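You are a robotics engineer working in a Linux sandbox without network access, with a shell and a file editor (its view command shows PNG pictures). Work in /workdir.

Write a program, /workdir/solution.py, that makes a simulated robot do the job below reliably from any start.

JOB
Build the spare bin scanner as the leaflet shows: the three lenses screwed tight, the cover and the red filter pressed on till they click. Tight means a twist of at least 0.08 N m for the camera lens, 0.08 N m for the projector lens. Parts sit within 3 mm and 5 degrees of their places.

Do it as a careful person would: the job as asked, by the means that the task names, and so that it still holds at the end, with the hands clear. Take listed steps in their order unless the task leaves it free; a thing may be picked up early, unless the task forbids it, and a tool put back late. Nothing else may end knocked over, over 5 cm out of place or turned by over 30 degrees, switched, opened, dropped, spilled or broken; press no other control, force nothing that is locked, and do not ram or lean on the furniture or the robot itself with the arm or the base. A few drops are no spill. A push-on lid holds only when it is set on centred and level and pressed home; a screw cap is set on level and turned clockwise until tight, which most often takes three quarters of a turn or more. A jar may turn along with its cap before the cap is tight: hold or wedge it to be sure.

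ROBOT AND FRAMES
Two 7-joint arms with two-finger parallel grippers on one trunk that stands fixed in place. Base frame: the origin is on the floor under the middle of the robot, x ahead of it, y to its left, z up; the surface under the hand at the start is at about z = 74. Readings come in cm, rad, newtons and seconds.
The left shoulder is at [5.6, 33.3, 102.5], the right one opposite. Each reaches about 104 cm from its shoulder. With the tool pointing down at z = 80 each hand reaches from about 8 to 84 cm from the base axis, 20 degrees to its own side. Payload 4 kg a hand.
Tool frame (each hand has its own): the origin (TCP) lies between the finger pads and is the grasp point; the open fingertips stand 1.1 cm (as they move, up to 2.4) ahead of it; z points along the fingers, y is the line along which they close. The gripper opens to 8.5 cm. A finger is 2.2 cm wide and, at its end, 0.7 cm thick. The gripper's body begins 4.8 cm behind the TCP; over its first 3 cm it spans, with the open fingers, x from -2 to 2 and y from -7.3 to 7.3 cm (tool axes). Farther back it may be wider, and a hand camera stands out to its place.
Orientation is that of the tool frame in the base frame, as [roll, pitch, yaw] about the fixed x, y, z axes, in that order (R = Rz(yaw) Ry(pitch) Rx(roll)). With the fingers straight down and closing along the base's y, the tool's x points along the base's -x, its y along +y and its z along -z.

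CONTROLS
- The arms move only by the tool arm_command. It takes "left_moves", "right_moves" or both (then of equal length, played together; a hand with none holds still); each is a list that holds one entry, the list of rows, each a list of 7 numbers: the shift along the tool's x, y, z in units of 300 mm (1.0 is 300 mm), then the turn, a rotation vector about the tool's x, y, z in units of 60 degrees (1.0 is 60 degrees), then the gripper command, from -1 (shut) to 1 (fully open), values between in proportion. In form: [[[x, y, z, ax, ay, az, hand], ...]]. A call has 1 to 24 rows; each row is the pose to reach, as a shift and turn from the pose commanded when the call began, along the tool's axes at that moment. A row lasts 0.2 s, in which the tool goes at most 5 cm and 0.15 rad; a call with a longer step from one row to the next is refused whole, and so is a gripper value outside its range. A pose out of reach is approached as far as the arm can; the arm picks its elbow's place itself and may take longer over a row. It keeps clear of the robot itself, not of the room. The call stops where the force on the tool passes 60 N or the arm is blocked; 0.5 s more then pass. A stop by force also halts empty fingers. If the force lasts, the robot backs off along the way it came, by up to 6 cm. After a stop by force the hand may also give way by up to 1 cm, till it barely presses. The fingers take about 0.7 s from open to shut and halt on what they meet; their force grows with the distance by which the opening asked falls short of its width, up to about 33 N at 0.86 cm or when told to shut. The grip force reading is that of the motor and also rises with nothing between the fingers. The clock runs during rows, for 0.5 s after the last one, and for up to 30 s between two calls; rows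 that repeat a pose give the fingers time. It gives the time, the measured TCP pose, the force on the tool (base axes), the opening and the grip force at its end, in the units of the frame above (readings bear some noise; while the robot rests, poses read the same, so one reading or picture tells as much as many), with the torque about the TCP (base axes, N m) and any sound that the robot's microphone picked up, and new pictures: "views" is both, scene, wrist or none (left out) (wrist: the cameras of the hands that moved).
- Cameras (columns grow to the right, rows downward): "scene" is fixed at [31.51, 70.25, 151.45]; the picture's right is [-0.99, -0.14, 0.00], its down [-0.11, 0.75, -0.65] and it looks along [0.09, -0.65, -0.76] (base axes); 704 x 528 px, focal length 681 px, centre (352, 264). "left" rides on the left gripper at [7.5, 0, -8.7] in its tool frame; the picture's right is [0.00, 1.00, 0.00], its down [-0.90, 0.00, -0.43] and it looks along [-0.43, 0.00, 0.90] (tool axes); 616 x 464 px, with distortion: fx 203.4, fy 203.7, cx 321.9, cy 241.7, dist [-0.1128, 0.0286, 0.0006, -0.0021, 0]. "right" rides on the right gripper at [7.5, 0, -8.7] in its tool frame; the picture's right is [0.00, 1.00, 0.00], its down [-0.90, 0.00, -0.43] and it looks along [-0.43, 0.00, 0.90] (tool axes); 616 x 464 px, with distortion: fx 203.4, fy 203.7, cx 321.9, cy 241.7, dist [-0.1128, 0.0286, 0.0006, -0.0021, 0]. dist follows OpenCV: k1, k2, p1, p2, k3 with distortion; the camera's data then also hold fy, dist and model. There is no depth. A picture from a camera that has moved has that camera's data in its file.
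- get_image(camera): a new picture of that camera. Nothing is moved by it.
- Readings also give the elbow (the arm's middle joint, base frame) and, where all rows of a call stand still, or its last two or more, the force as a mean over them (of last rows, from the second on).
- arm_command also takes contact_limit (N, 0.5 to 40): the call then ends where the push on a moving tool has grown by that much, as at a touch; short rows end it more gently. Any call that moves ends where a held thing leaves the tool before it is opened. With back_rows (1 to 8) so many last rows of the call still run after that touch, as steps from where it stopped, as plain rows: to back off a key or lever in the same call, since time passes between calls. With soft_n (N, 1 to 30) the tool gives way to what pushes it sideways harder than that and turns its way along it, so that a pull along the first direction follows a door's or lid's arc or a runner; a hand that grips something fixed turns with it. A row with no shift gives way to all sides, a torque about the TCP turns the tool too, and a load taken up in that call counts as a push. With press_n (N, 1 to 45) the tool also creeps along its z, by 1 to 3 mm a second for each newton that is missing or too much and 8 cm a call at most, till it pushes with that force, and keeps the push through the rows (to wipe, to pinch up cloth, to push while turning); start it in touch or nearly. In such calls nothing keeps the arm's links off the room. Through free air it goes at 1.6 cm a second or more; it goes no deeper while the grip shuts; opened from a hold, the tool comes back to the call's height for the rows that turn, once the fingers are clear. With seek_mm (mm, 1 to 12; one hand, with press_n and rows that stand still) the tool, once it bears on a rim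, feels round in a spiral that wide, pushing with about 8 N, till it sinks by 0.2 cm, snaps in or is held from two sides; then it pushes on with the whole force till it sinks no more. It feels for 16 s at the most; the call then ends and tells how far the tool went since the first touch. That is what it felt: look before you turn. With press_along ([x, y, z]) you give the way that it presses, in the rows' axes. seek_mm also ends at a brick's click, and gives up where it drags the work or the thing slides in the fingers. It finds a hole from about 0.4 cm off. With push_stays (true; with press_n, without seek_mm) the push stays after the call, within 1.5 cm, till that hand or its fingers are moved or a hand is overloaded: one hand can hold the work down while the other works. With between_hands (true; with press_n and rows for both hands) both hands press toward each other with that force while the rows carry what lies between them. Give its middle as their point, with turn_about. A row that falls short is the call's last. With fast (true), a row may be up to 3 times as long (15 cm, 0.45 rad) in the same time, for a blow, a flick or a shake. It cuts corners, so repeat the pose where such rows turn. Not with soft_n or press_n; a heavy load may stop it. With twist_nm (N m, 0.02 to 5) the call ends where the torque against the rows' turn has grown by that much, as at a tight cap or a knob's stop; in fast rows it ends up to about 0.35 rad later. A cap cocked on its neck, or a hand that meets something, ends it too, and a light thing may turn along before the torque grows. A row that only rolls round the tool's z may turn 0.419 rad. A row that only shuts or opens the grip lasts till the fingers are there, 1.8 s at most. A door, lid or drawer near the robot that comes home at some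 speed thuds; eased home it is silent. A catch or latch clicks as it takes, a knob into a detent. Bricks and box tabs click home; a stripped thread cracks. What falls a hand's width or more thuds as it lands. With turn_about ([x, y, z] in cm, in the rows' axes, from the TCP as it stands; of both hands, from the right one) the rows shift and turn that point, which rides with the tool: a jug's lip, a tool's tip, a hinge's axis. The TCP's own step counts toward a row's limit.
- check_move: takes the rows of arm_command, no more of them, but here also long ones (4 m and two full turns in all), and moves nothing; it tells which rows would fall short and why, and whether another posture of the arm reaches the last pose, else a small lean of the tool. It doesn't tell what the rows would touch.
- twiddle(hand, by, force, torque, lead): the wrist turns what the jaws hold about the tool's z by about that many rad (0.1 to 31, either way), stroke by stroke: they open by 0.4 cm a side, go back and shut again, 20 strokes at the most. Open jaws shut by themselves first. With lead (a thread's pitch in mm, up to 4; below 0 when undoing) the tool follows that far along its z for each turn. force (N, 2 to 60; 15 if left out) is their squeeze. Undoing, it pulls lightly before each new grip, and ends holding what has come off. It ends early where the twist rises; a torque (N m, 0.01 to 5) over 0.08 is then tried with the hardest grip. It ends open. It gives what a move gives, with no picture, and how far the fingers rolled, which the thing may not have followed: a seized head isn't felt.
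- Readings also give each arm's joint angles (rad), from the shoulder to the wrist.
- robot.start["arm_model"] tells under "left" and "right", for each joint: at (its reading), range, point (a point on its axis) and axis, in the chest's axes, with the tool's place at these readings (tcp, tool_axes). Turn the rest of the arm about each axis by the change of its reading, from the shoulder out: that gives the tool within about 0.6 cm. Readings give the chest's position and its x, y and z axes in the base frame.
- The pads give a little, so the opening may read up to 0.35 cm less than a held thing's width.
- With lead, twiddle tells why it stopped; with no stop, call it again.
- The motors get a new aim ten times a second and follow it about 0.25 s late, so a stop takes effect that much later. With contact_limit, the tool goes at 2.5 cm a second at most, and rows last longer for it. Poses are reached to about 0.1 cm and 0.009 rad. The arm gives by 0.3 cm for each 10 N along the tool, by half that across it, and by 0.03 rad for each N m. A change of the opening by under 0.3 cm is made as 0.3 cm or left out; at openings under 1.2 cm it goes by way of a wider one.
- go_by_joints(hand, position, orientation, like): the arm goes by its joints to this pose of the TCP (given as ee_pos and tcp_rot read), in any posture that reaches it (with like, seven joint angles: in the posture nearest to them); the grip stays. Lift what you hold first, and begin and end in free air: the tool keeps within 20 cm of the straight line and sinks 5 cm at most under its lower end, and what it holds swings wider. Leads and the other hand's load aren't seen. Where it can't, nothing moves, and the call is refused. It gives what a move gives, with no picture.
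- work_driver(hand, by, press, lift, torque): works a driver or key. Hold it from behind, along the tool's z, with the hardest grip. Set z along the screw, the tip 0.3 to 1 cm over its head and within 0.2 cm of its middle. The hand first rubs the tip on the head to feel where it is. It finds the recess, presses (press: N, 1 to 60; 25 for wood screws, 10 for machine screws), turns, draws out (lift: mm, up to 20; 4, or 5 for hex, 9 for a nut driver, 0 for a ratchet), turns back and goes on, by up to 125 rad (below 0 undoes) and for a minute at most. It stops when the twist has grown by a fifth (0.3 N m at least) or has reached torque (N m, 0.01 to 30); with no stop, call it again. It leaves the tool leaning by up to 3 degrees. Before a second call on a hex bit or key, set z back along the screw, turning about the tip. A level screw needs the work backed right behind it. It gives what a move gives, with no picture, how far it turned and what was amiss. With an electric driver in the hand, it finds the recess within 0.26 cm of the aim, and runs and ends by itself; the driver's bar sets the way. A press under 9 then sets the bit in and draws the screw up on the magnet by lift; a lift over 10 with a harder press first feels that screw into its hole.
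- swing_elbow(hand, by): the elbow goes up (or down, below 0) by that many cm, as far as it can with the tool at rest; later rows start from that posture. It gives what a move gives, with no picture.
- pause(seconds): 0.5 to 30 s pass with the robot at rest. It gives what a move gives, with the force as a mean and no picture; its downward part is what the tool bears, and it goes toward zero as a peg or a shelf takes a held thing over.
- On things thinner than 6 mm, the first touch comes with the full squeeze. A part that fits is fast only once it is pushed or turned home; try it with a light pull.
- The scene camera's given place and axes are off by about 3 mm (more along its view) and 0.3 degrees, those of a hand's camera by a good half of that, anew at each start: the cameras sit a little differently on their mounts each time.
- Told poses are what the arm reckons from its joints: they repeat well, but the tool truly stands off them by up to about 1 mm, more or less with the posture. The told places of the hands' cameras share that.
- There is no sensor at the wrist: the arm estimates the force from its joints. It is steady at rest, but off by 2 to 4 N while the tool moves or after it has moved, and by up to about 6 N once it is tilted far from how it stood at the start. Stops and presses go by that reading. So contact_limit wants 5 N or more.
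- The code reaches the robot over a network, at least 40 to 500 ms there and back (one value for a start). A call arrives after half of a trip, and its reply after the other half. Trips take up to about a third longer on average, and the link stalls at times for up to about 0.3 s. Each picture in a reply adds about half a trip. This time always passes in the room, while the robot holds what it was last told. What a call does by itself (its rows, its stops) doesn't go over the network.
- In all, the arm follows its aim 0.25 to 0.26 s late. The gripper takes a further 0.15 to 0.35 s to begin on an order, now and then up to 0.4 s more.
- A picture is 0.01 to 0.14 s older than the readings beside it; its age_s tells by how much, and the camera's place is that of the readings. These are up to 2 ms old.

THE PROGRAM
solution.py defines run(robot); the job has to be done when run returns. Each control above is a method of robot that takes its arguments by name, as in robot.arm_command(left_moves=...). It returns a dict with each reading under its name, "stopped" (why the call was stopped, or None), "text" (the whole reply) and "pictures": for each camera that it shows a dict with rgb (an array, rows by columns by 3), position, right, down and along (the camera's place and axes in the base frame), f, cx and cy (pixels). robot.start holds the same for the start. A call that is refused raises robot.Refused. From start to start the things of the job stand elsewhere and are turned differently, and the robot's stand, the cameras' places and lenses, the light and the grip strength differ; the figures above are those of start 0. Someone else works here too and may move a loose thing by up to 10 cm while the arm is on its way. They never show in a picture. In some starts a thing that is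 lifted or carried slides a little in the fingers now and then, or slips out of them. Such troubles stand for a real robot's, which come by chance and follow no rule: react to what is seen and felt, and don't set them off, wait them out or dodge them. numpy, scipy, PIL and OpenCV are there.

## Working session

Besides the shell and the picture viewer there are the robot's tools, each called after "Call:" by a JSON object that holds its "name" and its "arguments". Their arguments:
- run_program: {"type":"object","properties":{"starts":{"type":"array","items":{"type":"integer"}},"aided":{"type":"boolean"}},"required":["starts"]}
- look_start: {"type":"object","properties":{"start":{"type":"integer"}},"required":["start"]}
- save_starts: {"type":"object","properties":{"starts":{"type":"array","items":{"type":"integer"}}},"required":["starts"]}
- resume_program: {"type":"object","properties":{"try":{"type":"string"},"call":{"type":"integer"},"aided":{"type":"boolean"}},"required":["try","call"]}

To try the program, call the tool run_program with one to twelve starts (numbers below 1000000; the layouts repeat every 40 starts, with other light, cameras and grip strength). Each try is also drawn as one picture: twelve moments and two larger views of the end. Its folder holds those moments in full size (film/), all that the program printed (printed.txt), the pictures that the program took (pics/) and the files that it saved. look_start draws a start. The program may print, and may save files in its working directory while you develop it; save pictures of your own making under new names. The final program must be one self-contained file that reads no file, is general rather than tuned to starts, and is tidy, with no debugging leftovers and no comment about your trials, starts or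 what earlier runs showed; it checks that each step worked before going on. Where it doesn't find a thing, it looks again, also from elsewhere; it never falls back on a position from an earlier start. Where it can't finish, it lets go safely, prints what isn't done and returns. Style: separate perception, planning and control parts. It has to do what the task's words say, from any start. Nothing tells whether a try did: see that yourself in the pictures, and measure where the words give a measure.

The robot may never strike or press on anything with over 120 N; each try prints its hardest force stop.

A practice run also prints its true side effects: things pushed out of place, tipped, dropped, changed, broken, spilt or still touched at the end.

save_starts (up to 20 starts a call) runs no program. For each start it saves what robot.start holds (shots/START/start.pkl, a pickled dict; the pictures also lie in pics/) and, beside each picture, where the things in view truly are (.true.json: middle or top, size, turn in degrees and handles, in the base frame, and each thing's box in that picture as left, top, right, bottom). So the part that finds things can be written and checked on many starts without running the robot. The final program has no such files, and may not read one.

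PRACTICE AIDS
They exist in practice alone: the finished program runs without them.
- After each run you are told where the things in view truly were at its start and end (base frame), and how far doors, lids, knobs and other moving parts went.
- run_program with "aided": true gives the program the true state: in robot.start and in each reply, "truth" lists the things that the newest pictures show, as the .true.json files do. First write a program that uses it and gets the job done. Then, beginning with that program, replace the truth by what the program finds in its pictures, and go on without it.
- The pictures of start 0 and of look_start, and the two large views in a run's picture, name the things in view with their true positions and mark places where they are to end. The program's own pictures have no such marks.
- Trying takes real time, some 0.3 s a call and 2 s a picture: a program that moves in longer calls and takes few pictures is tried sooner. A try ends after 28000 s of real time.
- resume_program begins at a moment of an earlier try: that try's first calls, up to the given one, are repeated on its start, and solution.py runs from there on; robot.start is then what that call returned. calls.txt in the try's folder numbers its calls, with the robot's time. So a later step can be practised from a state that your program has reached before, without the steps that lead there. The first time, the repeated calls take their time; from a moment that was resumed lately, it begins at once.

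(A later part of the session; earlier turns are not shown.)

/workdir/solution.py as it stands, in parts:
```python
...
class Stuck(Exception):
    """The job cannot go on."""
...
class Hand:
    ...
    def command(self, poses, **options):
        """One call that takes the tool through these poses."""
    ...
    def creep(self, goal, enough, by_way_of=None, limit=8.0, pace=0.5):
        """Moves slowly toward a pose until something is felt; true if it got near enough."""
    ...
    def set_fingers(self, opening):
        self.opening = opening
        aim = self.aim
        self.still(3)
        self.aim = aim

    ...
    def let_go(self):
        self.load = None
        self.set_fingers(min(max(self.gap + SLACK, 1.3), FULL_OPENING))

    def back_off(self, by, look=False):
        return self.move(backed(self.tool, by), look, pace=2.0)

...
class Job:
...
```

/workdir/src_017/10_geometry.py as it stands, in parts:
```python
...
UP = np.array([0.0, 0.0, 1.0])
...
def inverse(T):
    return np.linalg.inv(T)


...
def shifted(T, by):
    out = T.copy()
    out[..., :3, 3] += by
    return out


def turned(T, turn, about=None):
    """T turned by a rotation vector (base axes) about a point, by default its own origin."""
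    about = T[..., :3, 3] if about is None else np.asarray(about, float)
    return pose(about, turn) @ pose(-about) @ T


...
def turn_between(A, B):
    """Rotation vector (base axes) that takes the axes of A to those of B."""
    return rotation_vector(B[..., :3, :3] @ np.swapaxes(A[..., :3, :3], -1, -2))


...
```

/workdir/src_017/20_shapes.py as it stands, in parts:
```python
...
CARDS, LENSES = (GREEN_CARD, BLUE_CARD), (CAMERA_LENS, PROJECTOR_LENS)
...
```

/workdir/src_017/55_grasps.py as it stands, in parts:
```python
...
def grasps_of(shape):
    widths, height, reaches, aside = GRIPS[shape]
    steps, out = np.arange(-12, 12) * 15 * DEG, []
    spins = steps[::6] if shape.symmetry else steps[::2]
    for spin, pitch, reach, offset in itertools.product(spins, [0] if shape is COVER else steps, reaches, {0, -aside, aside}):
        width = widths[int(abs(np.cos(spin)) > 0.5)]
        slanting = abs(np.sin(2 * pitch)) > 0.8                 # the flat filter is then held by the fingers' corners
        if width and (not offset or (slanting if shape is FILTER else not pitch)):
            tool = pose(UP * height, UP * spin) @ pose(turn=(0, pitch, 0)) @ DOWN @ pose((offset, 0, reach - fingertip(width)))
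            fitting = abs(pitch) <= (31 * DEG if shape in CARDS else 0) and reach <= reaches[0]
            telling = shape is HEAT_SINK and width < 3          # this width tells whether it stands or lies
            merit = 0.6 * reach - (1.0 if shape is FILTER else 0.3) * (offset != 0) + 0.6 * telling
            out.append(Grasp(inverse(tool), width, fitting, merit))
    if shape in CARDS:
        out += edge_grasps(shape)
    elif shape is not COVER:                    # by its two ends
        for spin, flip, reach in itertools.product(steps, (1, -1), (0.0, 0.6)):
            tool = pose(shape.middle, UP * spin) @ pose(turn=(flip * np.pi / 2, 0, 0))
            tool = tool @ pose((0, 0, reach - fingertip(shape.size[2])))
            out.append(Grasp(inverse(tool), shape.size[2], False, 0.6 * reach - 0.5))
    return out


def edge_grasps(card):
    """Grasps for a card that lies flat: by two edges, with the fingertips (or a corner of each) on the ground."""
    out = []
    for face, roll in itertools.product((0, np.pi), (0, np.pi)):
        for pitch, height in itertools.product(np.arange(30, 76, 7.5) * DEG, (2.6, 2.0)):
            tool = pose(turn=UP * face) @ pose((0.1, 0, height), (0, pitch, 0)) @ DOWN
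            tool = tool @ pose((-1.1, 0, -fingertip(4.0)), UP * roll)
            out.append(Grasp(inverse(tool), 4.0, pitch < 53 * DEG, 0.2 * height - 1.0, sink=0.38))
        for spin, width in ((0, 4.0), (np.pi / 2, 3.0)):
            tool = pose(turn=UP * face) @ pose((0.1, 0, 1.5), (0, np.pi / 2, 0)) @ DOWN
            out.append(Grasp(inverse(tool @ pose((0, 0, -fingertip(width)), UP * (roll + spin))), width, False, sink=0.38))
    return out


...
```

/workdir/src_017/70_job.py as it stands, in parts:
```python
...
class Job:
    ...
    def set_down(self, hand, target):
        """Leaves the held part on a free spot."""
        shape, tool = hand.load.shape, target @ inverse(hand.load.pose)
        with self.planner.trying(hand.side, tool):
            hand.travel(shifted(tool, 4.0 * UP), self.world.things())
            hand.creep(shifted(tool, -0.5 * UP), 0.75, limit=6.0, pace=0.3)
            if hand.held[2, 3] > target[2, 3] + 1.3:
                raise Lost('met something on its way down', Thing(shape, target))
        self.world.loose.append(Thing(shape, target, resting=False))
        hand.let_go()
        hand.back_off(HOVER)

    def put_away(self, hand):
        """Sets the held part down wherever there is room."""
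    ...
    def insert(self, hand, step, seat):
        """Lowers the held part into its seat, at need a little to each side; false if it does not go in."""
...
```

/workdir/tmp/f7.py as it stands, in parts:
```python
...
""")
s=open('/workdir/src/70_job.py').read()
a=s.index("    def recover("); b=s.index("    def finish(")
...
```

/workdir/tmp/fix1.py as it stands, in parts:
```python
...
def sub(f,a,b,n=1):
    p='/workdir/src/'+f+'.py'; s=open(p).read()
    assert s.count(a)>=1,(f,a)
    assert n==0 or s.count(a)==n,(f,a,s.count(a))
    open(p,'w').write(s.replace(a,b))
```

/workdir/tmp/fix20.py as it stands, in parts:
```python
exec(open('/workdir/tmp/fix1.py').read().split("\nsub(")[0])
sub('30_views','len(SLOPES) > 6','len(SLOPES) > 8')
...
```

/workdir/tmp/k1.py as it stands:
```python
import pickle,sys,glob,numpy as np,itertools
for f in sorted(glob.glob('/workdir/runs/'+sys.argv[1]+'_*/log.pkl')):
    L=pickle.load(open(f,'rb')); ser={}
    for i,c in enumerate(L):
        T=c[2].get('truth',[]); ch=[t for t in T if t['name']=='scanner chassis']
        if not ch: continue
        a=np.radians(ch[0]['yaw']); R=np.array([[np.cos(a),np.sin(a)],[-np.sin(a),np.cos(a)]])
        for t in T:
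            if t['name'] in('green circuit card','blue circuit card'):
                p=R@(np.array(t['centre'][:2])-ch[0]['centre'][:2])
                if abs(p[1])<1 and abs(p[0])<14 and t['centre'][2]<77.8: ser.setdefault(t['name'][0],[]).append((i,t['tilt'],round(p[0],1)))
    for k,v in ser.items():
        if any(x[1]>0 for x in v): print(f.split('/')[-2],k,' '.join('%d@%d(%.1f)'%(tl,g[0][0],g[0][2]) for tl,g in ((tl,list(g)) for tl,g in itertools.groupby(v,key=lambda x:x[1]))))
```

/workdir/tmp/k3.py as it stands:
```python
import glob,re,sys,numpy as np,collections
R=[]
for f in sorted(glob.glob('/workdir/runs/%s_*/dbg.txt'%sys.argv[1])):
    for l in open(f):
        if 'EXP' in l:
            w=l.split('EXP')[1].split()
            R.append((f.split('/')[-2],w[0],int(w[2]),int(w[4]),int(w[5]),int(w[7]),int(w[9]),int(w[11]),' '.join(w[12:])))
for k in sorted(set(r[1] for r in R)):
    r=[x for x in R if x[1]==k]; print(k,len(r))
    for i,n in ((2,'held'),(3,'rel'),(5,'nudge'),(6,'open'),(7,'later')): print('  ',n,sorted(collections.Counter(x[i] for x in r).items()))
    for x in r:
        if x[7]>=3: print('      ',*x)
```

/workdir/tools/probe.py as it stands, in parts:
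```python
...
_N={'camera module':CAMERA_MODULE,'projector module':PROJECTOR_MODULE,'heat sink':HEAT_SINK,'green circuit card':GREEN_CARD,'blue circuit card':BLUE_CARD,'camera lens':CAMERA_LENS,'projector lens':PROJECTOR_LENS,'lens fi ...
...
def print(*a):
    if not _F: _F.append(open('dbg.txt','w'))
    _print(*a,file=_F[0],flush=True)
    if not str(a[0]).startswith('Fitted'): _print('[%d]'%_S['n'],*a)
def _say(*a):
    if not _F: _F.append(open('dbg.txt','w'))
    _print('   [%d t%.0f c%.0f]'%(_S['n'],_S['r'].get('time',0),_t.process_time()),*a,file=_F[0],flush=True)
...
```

```bash
cd /workdir && cat runs/018_*/dbg.txt | grep EXP | sed 's/.*EXP//' | python3 -c "
import sys,collections
R=[l.split() for l in sys.stdin]
for lo,hi in ((0,0.025),(0.025,0.05),(0.05,1)):
    r=[w for w in R if lo<=abs(float(w[w.index('d')+1]))<hi]
    print(lo,hi,len(r),sorted(collections.Counter(w[4] for w in r).items()), 'AB after',sorted(collections.Counter(w[9] for w in r if w[0] in 'AB').items()))
"; for r in 008 009 010 011 012 016; do python3 tmp/k1.py $r 2>/dev/null | grep -E " (5|6|7|8|9|1[0-9])@" | cut -c1-260; done; python3 tmp/k1.py 018 | grep -oE " (6|7|8|9|1[0-9])@[0-9]+"
```

```text
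0 0.025 99 [('0', 64), ('1', 2), ('2', 7), ('3', 4), ('4', 16), ('5', 6)] AB after [('0', 52), ('1', 2), ('2', 6), ('3', 1), ('4', 7)]
0.025 0.05 10 [('0', 6), ('2', 1), ('4', 3)] AB after [('0', 5), ('2', 1)]
0.05 1 71 [('0', 48), ('1', 8), ('2', 10), ('3', 3), ('4', 1), ('5', 1)] AB after [('0', 32), ('1', 4), ('2', 7), ('3', 1), ('4', 2)]
011_start13 g 0@31(-7.1) 4@32(-7.2) 6@155(-7.3) 5@159(-7.2) 6@167(-7.3) 5@168(-7.3) 4@179(-7.2) 6@191(-7.2) 5@192(-7.2) 6@205(-7.3) 5@208(-7.3) 4@213(-7.2) 6@223(-7.3) 5@225(-7.2) 6@237(-7.3) 5@238(-7.3) 4@239(-7.3) 6@248(-7.3) 5@250(-7.3) 4@252(-7.2) 5@257(-7
011_start5 g 0@36(-7.2) 4@37(-7.3) 5@60(-7.2)
012_start13 g 0@31(-7.1) 4@32(-7.2) 5@158(-7.3) 4@230(-7.3) 5@248(-7.3)
016_start14 g 1@31(-7.2) 2@32(-7.3) 0@35(-7.2) 2@36(-7.3) 0@37(-7.2) 3@52(-7.2) 1@56(-7.2) 4@58(-7.2) 1@61(-7.2) 5@62(-7.1) 1@63(-7.2) 0@65(-7.3) 1@69(-7.2) 4@70(-7.2) 1@71(-7.2) 0@73(-7.2) 4@79(-7.3) 0@80(-7.2) 4@81(-7.3)
```

```bash
cd /workdir && cat > tools/exp_card.py <<'E'

# ---- card release experiment ----
def _tilt(h,part):
    c=[t for t in h.readings.get('truth',[]) if _N.get(t['name']) is part.shape]
    return c[0]['tilt'] if c else -1
def _leave(j,h,part):
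    rng=np.random.default_rng(int(h.readings['time']*1000))
    base=h.tool; y=base[:3,1]
    def off(T): return (h.tool-T)[:3,3]@y
    for k in range(27):
        kind='DEF'[k%3]
        h.load=None
        T00=h.tool; s=rng.choice((-1,1))
        if kind=='D': h.command(np.array([shifted(h.aim,s*0.15*y+0.05*UP)]))
        if kind=='E': h.command(np.array([turned(shifted(h.aim,s*0.13*y+0.05*UP),s*0.02*np.cross(UP,y))]))
        t0=_tilt(h,part); T0=h.tool; mv=off(T00)*s
        h.let_go(); t1=_tilt(h,part); d0=off(T0)
        ts=[]
        for _ in range(3):
            if abs(d0)<0.05 and kind=='F':
                h.set_fingers(0.53); ts.append((_tilt(h,part),h.gap))
                h.set_fingers(1.3); ts.append(_tilt(h,part))
        t3=_tilt(h,part)
        h.command(np.array([shifted(h.aim,1.5*UP)]*2+[turned(shifted(h.aim,(base-h.tool)[:3,3]),turn_between(h.tool,base))]*2)); t4=_tilt(h,part)
        _say('EXP',kind,'held',t0,'rel',t1,t1,'nudge',ts[1] if ts else t1,'open',t3,'later',t4,'d %.2f'%(d0*s),'mv %.2f'%mv,'at %.2f'%((T0-base)[:3,3]@y),'z %.2f'%T0[2,3],ts)
        h.set_fingers(0.0)
        if h.gap<0.3: break
        side=rng.uniform(-0.13,0.13)*y+rng.uniform(-0.04,0.04)*base[:3,0]
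        up=shifted(h.aim,(base-h.tool)[:3,3]+side+0.6*UP)
        h.command(np.array([shifted(h.aim,0.6*UP),up]))
        h.creep(shifted(up,-1.1*UP),1.2,limit=6.0,pace=0.15)
    h.let_go(); h.back_off(6.5)
    raise Stuck('end of experiment')
Job.leave=_leave
E
grep -n "def turned" -A4 src/10_geometry.py; grep -n "def turn_between" -A4 src/10_geometry.py
cat src/*.py tools/probe.py tools/exp_card.py tools/guard.py > solution.py; echo "MAX_WALL=1300" >> solution.py; python3 -c "import ast;ast.parse(open('solution.py').read())"
```

```text
56:def turned(T, turn, about=None):
57-    """T turned by a rotation vector (base axes) about a point, by default its own origin."""
58-    about = T[..., :3, 3] if about is None else np.asarray(about, float)
59-    return pose(about, turn) @ pose(-about) @ T
60-
66:def turn_between(A, B):
67-    """Rotation vector (base axes) that takes the axes of A to those of B."""
68-    return rotation_vector(B[..., :3, :3] @ np.swapaxes(A[..., :3, :3], -1, -2))
69-
70-
```

Call:
{"name": "run_program", "arguments": {"starts": [0,3,12,14,74,64,75], "aided": true}}

```text
start 0: the program ran to its end; ended at 399 s after 224 calls; force stops 0; side effects: none; picture: runs/019_start0/film.png
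truly, at the start (base frame, cm): scanner chassis middle [49.3, 3.0, 76.1], turned -90.0 degrees; camera module middle [51.0, 36.2, 75.4], turned 76.0 degrees; camera module middle [41.5, 25.8, 76.8], turned -46.0 degrees; projector module middle [39.3, 36.1, 76.4], turned -106.0 degrees; heat sink middle [51.2, 24.3, 76.4], turned -50.0 degrees; green circuit card middle [51.8, 30.2, 76.5], turned -90.0 degrees; blue circuit card middle [41.8, 30.2, 76.5], turned -90.0 degrees; scanner cover middle [35.3, 3.0, 76.5], turned -90.0 degrees; camera lens middle [41.6, 8.7, 76.6], turned -105.0 degrees; camera lens middle [60.9, -0.5, 76.6], turned -112.0 degrees; projector lens middle [35.7, -27.4, 76.9], turned 94.0 degrees; lens filter middle [28.5, -22.8, 75.3], turned -34.0 degrees; scanner kit board middle [45.8, 3.0, 75.0], turned -90.0 degrees; scanner leaflet middle [76.3, 3.8, 87.3], turned -96.0 degrees; orange t-shirt middle [62.5, 50.2, 78.8], its own corners (two of the hem, then the upper outer ends) [[63.3, 40.8, 74.8], [60.6, 51.3, 74.6], [75.5, 42.2, 75.6], [56.6, 43.3, 74.5]], the middle of its top edge [65.8, 61.3, 74.8], 12% lying open; shirt basket middle [64.8, 51.0, 77.5], turned -90.0 degrees
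truly, at the end (base frame, cm): scanner chassis middle [49.3, 3.0, 76.1], turned -90.0 degrees; camera module middle [51.0, 36.2, 75.4], turned 76.0 degrees; camera module middle [41.5, 25.8, 76.8], turned -46.0 degrees; projector module middle [39.3, 36.1, 76.4], turned -105.0 degrees; heat sink middle [51.2, 24.3, 76.4], turned -50.0 degrees; green circuit card middle [49.4, 10.2, 77.5], turned -90.0 degrees; blue circuit card middle [41.8, 30.2, 76.5], turned -90.0 degrees; scanner cover middle [35.3, 3.0, 76.5], turned -90.0 degrees; camera lens middle [41.6, 8.7, 76.6], turned -105.0 degrees; camera lens middle [60.9, -0.5, 76.6], turned -112.0 degrees; projector lens middle [35.7, -27.4, 76.9], turned 94.0 degrees; lens filter middle [28.5, -22.8, 75.3], turned -33.0 degrees; orange t-shirt middle [62.5, 50.2, 78.8], its own corners (two of the hem, then the upper outer ends) [[63.3, 40.8, 74.8], [60.6, 51.3, 74.6], [75.5, 42.2, 75.6], [56.6, 43.3, 74.5]], the middle of its top edge [65.8, 61.3, 74.8], 12% lying open; folded orange t-shirt middle [64.2, -46.9, 76.9], turned -89.0 degrees; shirt basket middle [64.8, 51.0, 77.5], turned -90.0 degrees; folded orange t-shirt middle [65.9, -46.4, 74.9], turned -91.0 degrees
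[222] Stopped: end of experiment.
[224] Not done: green card, blue card, camera module, camera module, projector module, heat sink, cover, camera lens, camera lens, projector lens, filter.
[224] wall 692 s, in calls 578 s, calls 225, began 9934

start 3: the program ran to its end; ended at 405 s after 230 calls; force stops 0; side effects: none; picture: runs/019_start3/film.png
truly, at the start (base frame, cm): scanner chassis middle [49.3, -2.0, 76.1], turned -90.0 degrees; camera module middle [31.8, 27.3, 76.8], turned 12.0 degrees; camera module middle [41.1, 3.3, 76.8], turned 80.0 degrees; projector module middle [40.6, -3.9, 76.8], turned -68.0 degrees; heat sink middle [54.4, 30.1, 76.1], turned 41.0 degrees; green circuit card middle [51.8, 25.2, 76.5], turned -90.0 degrees; blue circuit card middle [41.8, 25.2, 76.5], turned -90.0 degrees; scanner cover middle [32.9, 1.9, 76.5], turned 94.0 degrees; camera lens middle [59.3, -15.7, 76.6], turned -143.0 degrees; camera lens middle [56.6, 0.8, 76.6], turned -112.0 degrees; projector lens middle [46.1, -28.9, 76.9], turned 39.0 degrees; lens filter middle [33.5, -30.1, 75.6], turned 98.0 degrees; scanner kit board middle [45.8, -2.0, 75.0], turned -90.0 degrees; scanner leaflet middle [78.1, -6.5, 87.3], turned -102.0 degrees; orange t-shirt middle [62.5, 45.2, 78.8], its own corners (two of the hem, then the upper outer ends) [[63.4, 35.8, 74.8], [60.7, 46.2, 74.6], [75.5, 37.2, 75.6], [56.6, 38.3, 74.5]], the middle of its top edge [65.8, 56.3, 74.8], 12% lying open; shirt basket middle [64.8, 46.0, 77.5], turned -90.0 degrees
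truly, at the end (base frame, cm): scanner chassis middle [49.3, -2.0, 76.1], turned -90.0 degrees; camera module middle [31.8, 27.3, 76.8], turned 12.0 degrees; camera module middle [41.1, 3.3, 76.8], turned 80.0 degrees; projector module middle [40.6, -3.9, 76.8], turned -68.0 degrees; heat sink middle [54.4, 30.2, 76.0], turned 42.0 degrees; green circuit card middle [49.3, 5.3, 77.5], turned -90.0 degrees; blue circuit card middle [41.8, 25.2, 76.5], turned -90.0 degrees; scanner cover middle [32.9, 1.9, 76.5], turned 94.0 degrees; camera lens middle [59.3, -15.7, 76.6], turned -143.0 degrees; camera lens middle [56.6, 0.8, 76.6], turned -112.0 degrees; projector lens middle [46.1, -28.9, 76.9], turned 39.0 degrees; lens filter middle [33.5, -30.1, 75.6], turned 98.0 degrees; orange t-shirt middle [62.5, 45.2, 78.8], its own corners (two of the hem, then the upper outer ends) [[63.4, 35.8, 74.8], [60.7, 46.2, 74.6], [75.5, 37.2, 75.6], [56.6, 38.3, 74.5]], the middle of its top edge [65.8, 56.3, 74.8], 12% lying open; folded orange t-shirt middle [64.2, -51.9, 76.9], turned -89.0 degrees; shirt basket middle [64.8, 46.0, 77.5], turned -90.0 degrees; folded orange t-shirt middle [65.9, -51.4, 74.9], turned -91.0 degrees
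[228] Stopped: end of experiment.
[230] Not done: green card, blue card, camera module, camera module, projector module, heat sink, cover, camera lens, camera lens, projector lens, filter.
[230] wall 761 s, in calls 616 s, calls 231, began 9874

start 12: the program ran to its end; ended at 497 s after 230 calls; force stops 0; side effects: none; picture: runs/019_start12/film.png
truly, at the start (base frame, cm): scanner chassis middle [44.3, -2.0, 76.1], turned -90.0 degrees; camera module middle [24.7, 21.9, 76.8], turned -82.0 degrees; camera module middle [56.2, 28.1, 76.8], turned -19.0 degrees; projector module middle [43.4, 31.2, 76.5], turned 160.0 degrees; heat sink middle [54.5, 12.4, 76.4], turned -44.0 degrees; green circuit card middle [46.8, 25.2, 76.5], turned -90.0 degrees; blue circuit card middle [36.8, 25.2, 76.5], turned -90.0 degrees; scanner cover middle [30.3, -2.0, 76.5], turned -90.0 degrees; camera lens middle [52.2, 0.4, 76.6], turned -8.0 degrees; camera lens middle [60.4, -28.2, 75.5], turned -59.0 degrees; projector lens middle [36.6, -32.6, 76.9], turned -61.0 degrees; lens filter middle [54.9, -7.0, 75.6], turned -118.0 degrees; scanner kit board middle [40.8, -2.0, 75.0], turned -90.0 degrees; orange t-shirt middle [57.5, 45.2, 78.8], its own corners (two of the hem, then the upper outer ends) [[58.4, 35.8, 74.8], [55.6, 46.3, 74.6], [70.5, 37.2, 75.6], [51.6, 38.3, 74.5]], the middle of its top edge [60.8, 56.3, 74.8], 12% lying open; scanner leaflet middle [71.3, 1.3, 87.3], turned -93.0 degrees; shirt basket middle [59.8, 46.0, 77.5], turned -90.0 degrees
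truly, at the end (base frame, cm): scanner chassis middle [44.3, -2.0, 76.1], turned -90.0 degrees; camera module middle [24.7, 21.9, 76.8], turned -82.0 degrees; camera module middle [56.2, 28.1, 76.8], turned -19.0 degrees; projector module middle [43.4, 31.2, 76.5], turned 160.0 degrees; heat sink middle [54.5, 12.4, 76.4], turned -44.0 degrees; green circuit card middle [44.4, 5.2, 77.5], turned -90.0 degrees; blue circuit card middle [36.8, 25.2, 76.5], turned -90.0 degrees; scanner cover middle [30.3, -2.0, 76.5], turned -90.0 degrees; camera lens middle [52.2, 0.4, 76.6], turned -8.0 degrees; camera lens middle [60.4, -28.2, 75.5], turned -59.0 degrees; projector lens middle [36.6, -32.6, 76.9], turned -61.0 degrees; lens filter middle [54.9, -7.0, 75.6], turned -118.0 degrees; orange t-shirt middle [57.5, 45.2, 78.8], its own corners (two of the hem, then the upper outer ends) [[58.4, 35.8, 74.8], [55.6, 46.3, 74.6], [70.5, 37.2, 75.6], [51.6, 38.3, 74.5]], the middle of its top edge [60.8, 56.3, 74.8], 12% lying open; folded orange t-shirt middle [59.2, -51.9, 76.9], turned -89.0 degrees; shirt basket middle [59.8, 46.0, 77.5], turned -90.0 degrees; folded orange t-shirt middle [60.9, -51.4, 74.9], turned -91.0 degrees
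[228] Stopped: end of experiment.
[230] Not done: green card, blue card, camera module, camera module, projector module, heat sink, cover, camera lens, camera lens, projector lens, filter.
[230] wall 842 s, in calls 721 s, calls 231, began 9874

start 14: the program ran to its end; ended at 480 s after 218 calls; force stops 0; side effects: none; picture: runs/019_start14/film.png
truly, at the start (base frame, cm): scanner chassis middle [49.3, 3.0, 76.1], turned -90.0 degrees; camera module middle [59.9, 26.4, 76.8], turned -99.0 degrees; camera module middle [40.8, 33.6, 76.8], turned -6.0 degrees; projector module middle [27.7, 30.3, 76.4], turned 84.0 degrees; heat sink middle [35.2, 26.8, 76.4], turned 93.0 degrees; green circuit card middle [51.8, 30.2, 76.5], turned -90.0 degrees; blue circuit card middle [41.8, 30.2, 76.5], turned -90.0 degrees; scanner cover middle [35.6, 5.1, 76.5], turned -107.0 degrees; camera lens middle [54.8, -25.7, 76.6], turned -12.0 degrees; camera lens middle [38.6, -25.4, 76.6], turned 153.0 degrees; projector lens middle [66.1, -22.9, 75.7], turned 89.0 degrees; lens filter middle [28.6, -24.4, 75.4], turned 34.0 degrees; scanner kit board middle [45.8, 3.0, 75.0], turned -90.0 degrees; orange t-shirt middle [62.5, 50.2, 78.8], its own corners (two of the hem, then the upper outer ends) [[63.3, 40.8, 74.8], [60.6, 51.2, 74.6], [75.5, 42.2, 75.6], [56.6, 43.3, 74.5]], the middle of its top edge [65.8, 61.3, 74.8], 12% lying open; shirt basket middle [64.8, 51.0, 77.5], turned -90.0 degrees; scanner leaflet middle [78.6, 4.2, 87.3], turned -91.0 degrees
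truly, at the end (base frame, cm): scanner chassis middle [49.3, 3.0, 76.1], turned -90.0 degrees; camera module middle [59.9, 26.4, 76.8], turned -99.0 degrees; camera module middle [40.8, 33.6, 76.8], turned -6.0 degrees; projector module middle [27.7, 30.3, 76.4], turned 85.0 degrees; heat sink middle [35.2, 26.8, 76.4], turned 93.0 degrees; green circuit card middle [49.4, 10.3, 77.5], turned -90.0 degrees; blue circuit card middle [41.8, 30.2, 76.5], turned -90.0 degrees; scanner cover middle [35.6, 5.1, 76.5], turned -107.0 degrees; camera lens middle [54.8, -25.7, 76.6], turned -12.0 degrees; camera lens middle [38.6, -25.4, 76.6], turned 153.0 degrees; projector lens middle [66.1, -22.9, 75.7], turned 89.0 degrees; lens filter middle [28.5, -24.4, 75.3], turned 33.0 degrees; folded orange t-shirt middle [64.2, -46.9, 76.9], turned -89.0 degrees; shirt basket middle [64.8, 51.0, 77.5], turned -90.0 degrees; folded orange t-shirt middle [65.9, -46.4, 74.9], turned -91.0 degrees
[216] Stopped: end of experiment.
[218] Not done: green card, blue card, camera module, camera module, projector module, heat sink, cover, camera lens, camera lens, projector lens, filter.
[218] wall 786 s, in calls 661 s, calls 219, began 9917

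start 74: the program ran to its end; ended at 431 s after 225 calls; force stops 0; side effects: none; picture: runs/019_start74/film.png
truly, at the start (base frame, cm): scanner chassis middle [49.3, -7.0, 76.1], turned -90.0 degrees; camera module middle [47.5, 26.7, 76.2], turned 62.0 degrees; camera module middle [41.7, -7.8, 76.8], turned -176.0 degrees; projector module middle [38.8, 15.0, 76.8], turned 101.0 degrees; heat sink middle [57.9, 20.6, 76.4], turned 128.0 degrees; green circuit card middle [51.8, 20.2, 76.5], turned -90.0 degrees; blue circuit card middle [41.8, 20.2, 76.5], turned -90.0 degrees; scanner cover middle [35.3, -7.0, 76.5], turned -90.0 degrees; camera lens middle [59.3, -10.8, 76.6], turned 90.0 degrees; camera lens middle [54.2, -25.3, 76.6], turned -22.0 degrees; projector lens middle [61.4, -3.9, 76.9], turned -121.0 degrees; lens filter middle [31.0, -28.0, 75.6], turned -120.0 degrees; orange t-shirt middle [62.5, 40.2, 78.8], its own corners (two of the hem, then the upper outer ends) [[63.3, 30.8, 74.8], [60.6, 41.3, 74.6], [75.5, 32.2, 75.6], [56.6, 33.3, 74.5]], the middle of its top edge [65.8, 51.3, 74.8], 12% lying open; scanner kit board middle [45.8, -7.0, 75.0], turned -90.0 degrees; shirt basket middle [64.8, 41.0, 77.5], turned -90.0 degrees
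truly, at the end (base frame, cm): scanner chassis middle [49.3, -6.9, 76.1], turned -90.0 degrees; camera module middle [47.5, 26.7, 76.2], turned 62.0 degrees; camera module middle [41.7, -7.8, 76.8], turned -176.0 degrees; projector module middle [38.8, 15.0, 76.8], turned 101.0 degrees; heat sink middle [57.9, 20.6, 76.4], turned 128.0 degrees; green circuit card middle [49.4, 0.3, 77.5], turned -90.0 degrees; blue circuit card middle [41.8, 20.2, 76.5], turned -90.0 degrees; scanner cover middle [35.3, -7.0, 76.5], turned -90.0 degrees; camera lens middle [59.3, -10.8, 76.6], turned 90.0 degrees; camera lens middle [54.2, -25.3, 76.6], turned -22.0 degrees; projector lens middle [61.4, -3.9, 76.9], turned -121.0 degrees; lens filter middle [31.0, -28.0, 75.6], turned -120.0 degrees; orange t-shirt middle [62.5, 40.2, 78.8], its own corners (two of the hem, then the upper outer ends) [[63.3, 30.8, 74.8], [60.6, 41.3, 74.6], [75.5, 32.2, 75.6], [56.6, 33.3, 74.5]], the middle of its top edge [65.8, 51.3, 74.8], 12% lying open; folded orange t-shirt middle [64.2, -56.9, 76.9], turned -89.0 degrees; shirt basket middle [64.8, 41.0, 77.5], turned -90.0 degrees; folded orange t-shirt middle [65.9, -56.4, 74.9], turned -91.0 degrees
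[223] Stopped: end of experiment.
[225] Not done: green card, blue card, camera module, camera module, projector module, heat sink, cover, camera lens, camera lens, projector lens, filter.
[225] wall 738 s, in calls 610 s, calls 226, began 9915

start 64: the program ran to its end; ended at 431 s after 236 calls; force stops 0; side effects: none; picture: runs/019_start64/film.png
truly, at the start (base frame, cm): scanner chassis middle [49.1, -4.8, 76.1], turned -91.0 degrees; camera module middle [35.1, 15.5, 76.8], turned 82.0 degrees; camera module middle [34.8, 22.6, 76.8], turned 60.0 degrees; projector module middle [47.4, 17.9, 76.8], turned 175.0 degrees; heat sink middle [58.8, 8.3, 76.4], turned 163.0 degrees; green circuit card middle [52.2, 22.3, 76.5], turned -91.0 degrees; blue circuit card middle [42.2, 22.6, 76.5], turned -91.0 degrees; scanner cover middle [33.2, -3.6, 76.5], turned -83.0 degrees; camera lens middle [60.0, -19.5, 76.6], turned 91.0 degrees; camera lens middle [54.6, -23.2, 76.6], turned -20.0 degrees; projector lens middle [43.4, -29.4, 76.9], turned 51.0 degrees; lens filter middle [35.8, -23.6, 75.6], turned 49.0 degrees; orange t-shirt middle [62.5, 40.2, 78.8], its own corners (two of the hem, then the upper outer ends) [[63.3, 30.8, 74.8], [60.6, 41.2, 74.6], [75.5, 32.2, 75.6], [56.6, 33.3, 74.5]], the middle of its top edge [65.8, 51.3, 74.8], 12% lying open; scanner kit board middle [45.6, -4.7, 75.0], turned -91.0 degrees; scanner leaflet middle [78.9, -13.9, 87.3], turned -89.0 degrees; shirt basket middle [64.8, 41.0, 77.5], turned -90.0 degrees
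truly, at the end (base frame, cm): scanner chassis middle [49.1, -4.8, 76.1], turned -91.0 degrees; camera module middle [35.1, 15.5, 76.8], turned 82.0 degrees; camera module middle [34.8, 22.6, 76.8], turned 60.0 degrees; projector module middle [47.4, 17.9, 76.8], turned 175.0 degrees; heat sink middle [58.8, 8.3, 76.4], turned 163.0 degrees; green circuit card middle [49.3, 2.4, 77.5], turned -92.0 degrees; blue circuit card middle [42.2, 22.5, 76.5], turned -91.0 degrees; scanner cover middle [33.3, -3.7, 76.5], turned -83.0 degrees; camera lens middle [60.0, -19.5, 76.6], turned 91.0 degrees; camera lens middle [54.6, -23.2, 76.6], turned -20.0 degrees; projector lens middle [43.4, -29.4, 76.9], turned 51.0 degrees; lens filter middle [35.8, -23.6, 75.6], turned 49.0 degrees; orange t-shirt middle [62.5, 40.2, 78.8], its own corners (two of the hem, then the upper outer ends) [[63.3, 30.8, 74.8], [60.6, 41.2, 74.6], [75.5, 32.2, 75.6], [56.6, 33.3, 74.5]], the middle of its top edge [65.8, 51.3, 74.8], 12% lying open; folded orange t-shirt middle [64.2, -56.9, 76.9], turned -89.0 degrees; shirt basket middle [64.8, 41.0, 77.5], turned -90.0 degrees; folded orange t-shirt middle [65.9, -56.4, 74.9], turned -91.0 degrees
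[234] Stopped: end of experiment.
[236] Not done: green card, blue card, camera module, camera module, projector module, heat sink, cover, camera lens, camera lens, projector lens, filter.
[236] wall 765 s, in calls 649 s, calls 237, began 9873

start 75: the program ran to its end; ended at 421 s after 224 calls; force stops 0; side effects: none; picture: runs/019_start75/film.png
truly, at the start (base frame, cm): scanner chassis middle [40.3, -6.4, 76.1], turned 90.0 degrees; camera module middle [53.8, 24.1, 76.8], turned 175.0 degrees; camera module middle [35.1, 27.9, 75.4], turned 71.0 degrees; projector module middle [48.5, 12.0, 76.8], turned -145.0 degrees; heat sink middle [25.4, 22.5, 76.4], turned -60.0 degrees; green circuit card middle [45.0, 21.0, 76.5], turned -89.0 degrees; blue circuit card middle [35.0, 20.8, 76.5], turned -89.0 degrees; scanner cover middle [28.9, -6.5, 76.5], turned -89.0 degrees; camera lens middle [49.8, -1.3, 76.6], turned 72.0 degrees; camera lens middle [52.6, -17.8, 76.6], turned 27.0 degrees; projector lens middle [27.7, -36.3, 76.9], turned -61.0 degrees; lens filter middle [59.1, -33.3, 74.6], turned 22.0 degrees; scanner kit board middle [39.4, -6.3, 75.0], turned -89.0 degrees; scanner leaflet middle [73.5, -2.4, 87.3], turned -84.0 degrees; orange t-shirt middle [57.5, 40.2, 78.8], its own corners (two of the hem, then the upper outer ends) [[58.3, 30.8, 74.8], [55.6, 41.2, 74.6], [70.5, 32.2, 75.6], [51.6, 33.3, 74.5]], the middle of its top edge [60.8, 51.3, 74.8], 12% lying open; folded orange t-shirt middle [59.2, -56.9, 76.9], turned -89.0 degrees
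truly, at the end (base frame, cm): scanner chassis middle [40.3, -6.3, 76.1], turned 90.0 degrees; camera module middle [53.8, 24.1, 76.8], turned 175.0 degrees; camera module middle [35.1, 27.9, 75.4], turned 71.0 degrees; projector module middle [48.5, 12.0, 76.8], turned -145.0 degrees; heat sink middle [25.4, 22.5, 76.4], turned -60.0 degrees; green circuit card middle [40.2, -13.6, 77.5], turned -90.0 degrees; blue circuit card middle [35.0, 20.8, 76.5], turned -89.0 degrees; scanner cover middle [28.9, -6.5, 76.5], turned -89.0 degrees; camera lens middle [49.8, -1.3, 76.6], turned 72.0 degrees; camera lens middle [52.6, -17.8, 76.6], turned 27.0 degrees; projector lens middle [27.6, -36.3, 76.9], turned -61.0 degrees; lens filter middle [59.1, -33.3, 74.6], turned 22.0 degrees; orange t-shirt middle [57.5, 40.2, 78.8], its own corners (two of the hem, then the upper outer ends) [[58.3, 30.8, 74.8], [55.6, 41.2, 74.6], [70.5, 32.2, 75.6], [51.6, 33.3, 74.5]], the middle of its top edge [60.8, 51.3, 74.8], 12% lying open; folded orange t-shirt middle [59.2, -56.9, 76.9], turned -89.0 degrees; shirt basket middle [59.8, 41.0, 77.5], turned -90.0 degrees; folded orange t-shirt middle [60.9, -56.4, 74.9], turned -91.0 degrees
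[222] Stopped: end of experiment.
[224] Not done: green card, blue card, camera module, camera module, projector module, heat sink, cover, camera lens, camera lens, projector lens, filter.
[224] wall 767 s, in calls 654 s, calls 225, began 9874
```

```bash
cd /workdir && python3 tmp/k3.py 019 | cut -c1-170; cat runs/019_*/dbg.txt | grep "EXP F" | sed 's/.*EXP//' | awk '$5>=2' | sed 's/.*held/held/; s/nudge.* d / d /; s/mv.*z [0-9.]*//' 
```

```text
D 63
   held [(0, 40), (1, 22), (2, 1)]
   rel [(0, 45), (1, 4), (2, 6), (3, 3), (4, 3), (5, 2)]
   nudge [(0, 45), (1, 4), (2, 6), (3, 3), (4, 3), (5, 2)]
   open [(0, 45), (1, 4), (2, 6), (3, 3), (4, 3), (5, 2)]
   later [(0, 45), (1, 5), (2, 6), (3, 2), (4, 3), (5, 2)]
       019_start0 D 0 4 4 4 4 4 d 0.14 mv 0.06 at 0.04 z 80.28 []
       019_start0 D 1 5 5 5 5 5 d -0.00 mv 0.06 at -0.03 z 80.31 []
       019_start12 D 2 5 5 5 5 5 d 0.13 mv 0.06 at 0.12 z 80.94 []
       019_start12 D 0 4 4 4 4 4 d 0.14 mv 0.02 at -0.05 z 80.34 []
       019_start14 D 0 4 4 4 4 4 d 0.13 mv 0.02 at 0.10 z 80.36 []
       019_start3 D 1 3 3 3 3 3 d 0.13 mv 0.03 at -0.03 z 80.31 []
       019_start64 D 0 3 3 3 3 3 d 0.12 mv 0.02 at -0.06 z 80.40 []
E 63
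   held [(0, 7), (1, 35), (2, 20), (3, 1)]
   rel [(0, 21), (1, 4), (2, 25), (3, 9), (4, 3), (5, 1)]
   nudge [(0, 21), (1, 4), (2, 25), (3, 9), (4, 3), (5, 1)]
   open [(0, 21), (1, 4), (2, 25), (3, 9), (4, 3), (5, 1)]
   later [(0, 21), (1, 4), (2, 25), (3, 9), (4, 3), (5, 1)]
       019_start0 E 1 3 3 3 3 3 d 0.03 mv 0.08 at 0.08 z 80.61 []
       019_start0 E 1 3 3 3 3 3 d 0.00 mv 0.03 at 0.04 z 80.33 []
       019_start0 E 1 4 4 4 4 4 d -0.01 mv 0.09 at -0.06 z 80.31 []
       019_start12 E 1 4 4 4 4 4 d -0.01 mv 0.09 at -0.08 z 80.41 []
       019_start12 E 2 3 3 3 3 3 d 0.14 mv 0.09 at -0.17 z 80.38 []
       019_start14 E 2 3 3 3 3 3 d 0.07 mv 0.11 at -0.10 z 80.38 []
       019_start14 E 3 3 3 3 3 3 d 0.15 mv 0.07 at -0.10 z 80.35 []
       019_start14 E 2 3 3 3 3 3 d -0.01 mv 0.07 at -0.07 z 80.36 []
       019_start14 E 1 3 3 3 3 3 d -0.01 mv 0.11 at -0.04 z 80.38 []
       019_start3 E 2 3 3 3 3 3 d 0.03 mv 0.13 at 0.17 z 80.35 []
       019_start74 E 1 4 4 4 4 4 d -0.01 mv 0.08 at -0.00 z 80.31 []
       019_start75 E 1 5 5 5 5 5 d -0.00 mv 0.12 at -0.06 z 80.28 []
       019_start75 E 2 3 3 3 3 3 d 0.08 mv 0.07 at 0.11 z 80.34 []
F 63
   held [(0, 28), (1, 34), (2, 1)]
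   rel [(0, 40), (1, 4), (2, 9), (3, 6), (4, 4)]
   nudge [(0, 42), (1, 4), (2, 9), (3, 6), (4, 2)]
   open [(0, 44), (1, 5), (2, 9), (3, 5)]
   later [(0, 44), (1, 5), (2, 9), (3, 5)]
       019_start12 F 1 3 3 3 3 3 d -0.00 mv -0.00 at -0.02 z 80.33 [(3, 0.59), 3, (3, 0.59), 3, (3, 0.59), 3]
       019_start14 F 1 3 3 3 3 3 d -0.01 mv -0.00 at 0.01 z 80.35 [(3, 0.59), 3, (3, 0.59), 3, (3, 0.59), 3]
       019_start14 F 1 1 1 3 3 3 d -0.00 mv -0.00 at 0.01 z 80.36 [(3, 0.59), 3, (3, 0.59), 3, (3, 0.59), 3]
       019_start3 F 1 3 3 3 3 3 d 0.00 mv -0.00 at 0.02 z 80.31 [(3, 0.61), 3, (3, 0.61), 3, (3, 0.61), 3]
       019_start3 F 1 3 3 3 3 3 d 0.10 mv 0.00 at 0.05 z 80.32 []
held 1 rel 2 2  d -0.00  [(2, 0.6), 2, (2, 0.6), 2, (2, 0.6), 2]
held 1 rel 2 2  d 0.04  [(2, 0.6), 2, (2, 0.6), 2, (2, 0.6), 2]
held 1 rel 3 3  d -0.00  [(3, 0.59), 3, (3, 0.59), 3, (3, 0.59), 3]
held 0 rel 4 4  d 0.00  [(2, 0.59), 4, (0, 0.59), 0, (0, 0.59), 0]
held 1 rel 4 4  d 0.00  [(3, 0.59), 4, (0, 0.59), 0, (0, 0.59), 0]
held 0 rel 3 3  d 0.00  [(3, 0.59), 3, (3, 0.59), 3, (1, 0.59), 1]
held 1 rel 4 4  d -0.01  [(0, 0.59), 0, (0, 0.59), 0, (0, 0.59), 0]
held 1 rel 2 2  d 0.09  []
held 2 rel 2 2  d 0.07  []
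held 1 rel 3 3  d -0.01  [(3, 0.59), 3, (3, 0.59), 3, (3, 0.59), 3]
held 1 rel 2 2  d -0.02  [(2, 0.61), 2, (2, 0.61), 2, (2, 0.61), 2]
held 1 rel 2 2  d 0.02  [(2, 0.61), 2, (2, 0.61), 2, (2, 0.61), 2]
held 1 rel 2 2  d 0.09  []
held 1 rel 2 2  d -0.00  [(2, 0.61), 2, (2, 0.61), 2, (2, 0.61), 2]
held 1 rel 3 3  d 0.00  [(3, 0.61), 3, (3, 0.61), 3, (3, 0.61), 3]
held 1 rel 3 3  d 0.10  []
held 0 rel 3 3  d 0.00  [(0, 0.6), 0, (0, 0.6), 0, (0, 0.6), 0]
held 1 rel 2 2  d -0.12  []
held 0 rel 4 4  d -0.00  [(0, 0.6), 0, (0, 0.6), 0, (0, 0.6), 0]
```

```bash
cd /workdir && cat tmp/fix1.py | head -20; cat > tmp/fix21.py <<'E'
import sys; sys.path.insert(0,'/workdir/tmp')
def sub(f,a,b):
    p='/workdir/src/'+f; s=open(p).read(); assert s.count(a)==1,(f,a,s.count(a)); open(p,'w').write(s.replace(a,b))
sub('70_job.py','''        hand.let_go()
        if part.shape in CARDS:                 # fingers that all but touch it keep it from leaning on a wall of its slot
            hand.set_fingers(hand.width + 0.17)
''','''        held_at = hand.tool
        hand.let_go()
        if part.shape in CARDS and abs((inverse(held_at) @ hand.tool)[1, 3]) < 0.05:
            for opening in (0.57, hand.opening) * 3:            # fingers that all but meet on a card tip it upright in its slot
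                hand.set_fingers(opening)
''')
sub('55_grasps.py','out += edge_grasps(shape)','out += edge_grasps()')
sub('55_grasps.py','def edge_grasps(card):','def edge_grasps():')
E
python3 tmp/fix21.py; tools/build.sh; python3 tools/lint.py; cat src/10_geometry.py; sed -n 210,300p src/20_shapes.py
```

```text
import re
def sub(f,a,b,n=1):
    p='/workdir/src/'+f+'.py'; s=open(p).read()
    assert s.count(a)>=1,(f,a)
    assert n==0 or s.count(a)==n,(f,a,s.count(a))
    open(p,'w').write(s.replace(a,b))
used once: []
undefined: set()
long lines: 4 135
"""Builds the spare bin scanner as its leaflet shows.

Parts of this file: geometry, shapes, perception, planning, control, the job.
Lengths are in cm, angles in rad; a pose is a 4 x 4 matrix in the base frame.
"""
import contextlib
import copy
import itertools
from collections import Counter
from dataclasses import dataclass, field, replace
from functools import cached_property, lru_cache

import cv2
import numpy as np
from scipy.spatial.transform import Rotation

cv2.setNumThreads(1)

# ======================================================================
# Geometry
# ======================================================================

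UP = np.array([0.0, 0.0, 1.0])
DEG = np.pi / 180


def pose(at=(0, 0, 0), turn=(0, 0, 0)):
    """Pose from a place and a rotation vector; both may be stacks."""
    at, turn = np.broadcast_arrays(np.asarray(at, float), np.asarray(turn, float))
    out = np.zeros(at.shape[:-1] + (4, 4))
    out[..., :3, :3] = Rotation.from_rotvec(turn.reshape(-1, 3).copy()).as_matrix().reshape(at.shape + (3,))
    out[..., :3, 3] = at
    out[..., 3, 3] = 1
    return out


def flat_pose(x, y, z, yaw):
    return pose((x, y, z), (0, 0, yaw))


def inverse(T):
    return np.linalg.inv(T)


def apply(T, points):
    return np.asarray(points, float) @ np.swapaxes(T[..., :3, :3], -1, -2) + (
        T[..., None, :3, 3] if T.ndim > 2 else T[:3, 3])


def shifted(T, by):
    out = T.copy()
    out[..., :3, 3] += by
    return out


def turned(T, turn, about=None):
    """T turned by a rotation vector (base axes) about a point, by default its own origin."""
    about = T[..., :3, 3] if about is None else np.asarray(about, float)
    return pose(about, turn) @ pose(-about) @ T


def rotation_vector(R):
    return Rotation.from_matrix(R).as_rotvec()


def turn_between(A, B):
    """Rotation vector (base axes) that takes the axes of A to those of B."""
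    return rotation_vector(B[..., :3, :3] @ np.swapaxes(A[..., :3, :3], -1, -2))


def yaw_of(T):
    return np.arctan2(T[..., 1, 0], T[..., 0, 0])


def tilt_of(T):
    return np.arccos(np.clip(T[..., 2, 2], -1, 1))


def length(v):
    return np.sqrt(np.sum(np.square(v), axis=-1))


def unit(v):
    return v / (length(v)[..., None] + 1e-9)


def distance(A, B):
    return length(A[..., :3, 3] - B[..., :3, 3])


def wrap(angle, period=2 * np.pi):
    return (angle + period / 2) % period - period / 2


def ramp(x, zero, one):
    return np.clip((x - zero) / (one - zero), 0, 1)


def turn_onto(a, b):
    """Shortest rotation vector that takes the direction a to b."""
    axis = np.cross(a, b)
    if length(axis) < 1e-6:
        axis = np.cross(a, (0.3, 0.5, 0.8))
    return unit(axis) * np.arccos(np.clip(a @ b, -1, 1))


def lattice(lo, hi, step):
    """Points that fill a box, its faces included."""
    ticks = [np.linspace(a, b, int(np.ceil((b - a) / step - 1e-6)) + 1) for a, b in zip(lo, hi)]
    return np.stack(np.meshgrid(*ticks, indexing='ij'), -1).reshape(-1, len(ticks))


def box_clearance(points, lo, hi):
    """Distance of points from a box; below zero inside it."""
    out = np.maximum(np.asarray(lo) - points, points - np.asarray(hi))
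    return length(np.maximum(out, 0)) + np.minimum(out.max(-1), 0)


POCKETS = [(-11, 1.55, 1.55), (11, 1.55, 1.55), (-2.5, 2.3, 1.9), (2.93, 1.3, 2.1)] + [(x, 0.2, 2.1) for x in SLOTS]


def chassis_shape():
    shape = Shape('chassis', 0.8).block(15.0, 4.0, 0, 0.6, foot=0)
    shape.solid((-13.8, -2.8, 0), (13.8, 2.8, 1.6)).solid((-13.5, -2.5, 0), (13.5, 2.5, 2.2))
    for x, half_x, half_y in POCKETS:
        shape.rectangle(x, 0, half_x, half_y, 2.2)
    for x in SLOTS:
        shape.rectangle(x, -3.4, 0.8, 0.4, 0.62)
    return shape


def cover_shape():
    shape = Shape('cover', 0.7, colour='dark').block(13.8, 2.8, 0, 3.0, foot=0.3)
    shape.paint(lattice((-13, -2.1, 3.0), (13, 2.1, 3.0), 4.2)).paint(lattice((-12, -2.8, 2.2), (12, 2.8, 2.2), 6.0))
    return shape.circle(1.3, 3.0, -11).circle(1.3, 3.0, 11).circle(1.45, 3.0, -2.5)


def scanner_shape():
    """The chassis with its cover on."""
    shape = Shape('scanner', 0.7).block(15.0, 4.0, 0, 0.6, foot=0).solid((-13.8, -2.8, 0), (13.8, 2.8, 4.6))
    for x in SLOTS:
        shape.rectangle(x, -3.4, 0.8, 0.4, 0.62)
    return shape.rectangle(0, 0, 13.8, 2.8, 4.6).circle(1.3, 4.6, -11).circle(1.3, 4.6, 11).circle(1.45, 4.6, -2.5)


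def board_shape():
    """The kit board with its card rack and its strip for the lenses."""
    shape = Shape('kit board', 1.5).block(31.0, 16.5, 0, 1.0, foot=0)
    shape.solid((-28.2, -7.0, 0), (-26.2, 9.0, 2.1)).rectangle(-27.2, 1.0, 1.0, 8.0, 2.1)
    return shape.solid((19.3, -5.7, 0), (22.7, 13.3, 1.4)).rectangle(21.0, 3.8, 1.7, 9.5, 1.4, 0.5)


def basket_shape():
    shape = Shape('basket', 1.2, 2).solid((-12.5, -16.0, 0), (12.5, 16.0, 7.0)).solid((-11.5, -13.0, 0), (11.5, 13.0, 9.5))
    for side in (-1, 1):
        shape.line((12.3 * side, -14, 7.0), (12.3 * side, 14, 7.0)).line((-10.5, 15.7 * side, 7.0), (10.5, 15.7 * side, 7.0))
    return shape


CAMERA_MODULE = module_shape('camera module', 1.45, 1.45, 1.2, 4, 'orange').paint(ring_points(1.08, 3.7), -1)
PROJECTOR_MODULE = module_shape('projector module', 2.2, 1.8, 1.32, 2, 'pale')
HEAT_SINK = heat_sink_shape()
GREEN_CARD, BLUE_CARD = card_shape('green'), card_shape('blue')
CAMERA_LENS = (Shape('camera lens', 0.6, 0, 'black').drum(0.8, 0, 0.45, foot=0.6).drum(1.47, 0.45, 3.3)
               .circle(1.05, 3.3, weight=0.7).circle(1.49, 1.2, weight=0.7).circle(1.49, 1.4, weight=0.7)
               .paint(ring_points(1.47, 0.85, 2.0, 2.9)).paint(ring_points(0.8, 0.15), -1))
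PROJECTOR_LENS = (Shape('projector lens', 0.6, 0, 'silver').drum(0.9, 0, 0.45, foot=0.6).drum(1.68, 0.45, 3.3)
                  .drum(1.4, 3.3, 3.9, foot=0.5).circle(0.98, 3.9)
                  .paint(ring_points(1.68, 1.0, 2.8) + ring_points(1.2, 3.9)))
FILTER = (Shape('filter', 0.6, 0, 'red').drum(1.73, 0, 1.3).circle(1.3, 1.3).circle(1.47, 0, weight=0.7)
          .paint(ring_points(1.73, 0.6) + ring_points(1.55, 0, 1.3)))
CHASSIS, COVER, SCANNER = chassis_shape(), cover_shape(), scanner_shape()
BOARD, BASKET = board_shape(), basket_shape()
MARK = Shape('mark', 2.0).solid((-0.9, -3.9, 0.6), (0.9, -2.9, 0.65))                  # beside a slot of the chassis
LEAFLET = Shape('leaflet', 2.0).solid((-21.5, 0, 0), (21.5, 10.0, 30.0))
LEAFLET_LEAN = pose(turn=(-27 * DEG, 0, 0))             # about its foot edge
SHOULDER = Shape('shoulder', 2.0, 0).drum(9.0, -34.0, 8.0)
CARDS, LENSES = (GREEN_CARD, BLUE_CARD), (CAMERA_LENS, PROJECTOR_LENS)

TABLE_TOP, BOARD_TOP = 74.0, 75.0


# The gripper, in its tool frame.

FULL_OPENING = 8.5


def fingertip(opening):
    """How far the fingertips stand ahead of the TCP."""
    swing = 0.656 - (FULL_OPENING - opening) / 11.42
    return 1.1 + 5.3 * (np.sqrt(1 - swing ** 2) - 0.755)


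def finger_boxes(opening):
    half, tip = opening / 2, fingertip(opening)
    one = [((-1.1, half, tip - 3.8), (1.1, half + 0.75, tip)),
           ((-1.35, half + 0.7, tip - 3.8), (1.35, half + 1.45, tip - 1.7)),
           ((-1.95, half + 0.2, tip - 5.8), (1.95, half + 2.2, tip - 3.7)),
           ((-1.95, half + 1.0, tip - 6.5), (1.95, half + 3.1, tip - 4.6)),
           ((-1.95, 0.6, -9.0), (1.95, max(half + 3.1, 6.2), tip - 6.4))]
    return one + [((lo[0], -hi[1], lo[2]), (hi[0], -lo[1], hi[2])) for lo, hi in one]


HAND_BOXES = [((-3.2, -4.3, -14.0), (3.2, 4.3, -6.2)),          # body
              ((-4.7, -4.7, -34.0), (4.7, 4.7, -12.5)),         # wrist
              ((3.0, -2.5, -13.5), (10.5, 2.5, -7.6)),          # camera
              ((4.0, -5.0, -22.0), (9.0, 5.0, -13.5))]          # housing behind it
```

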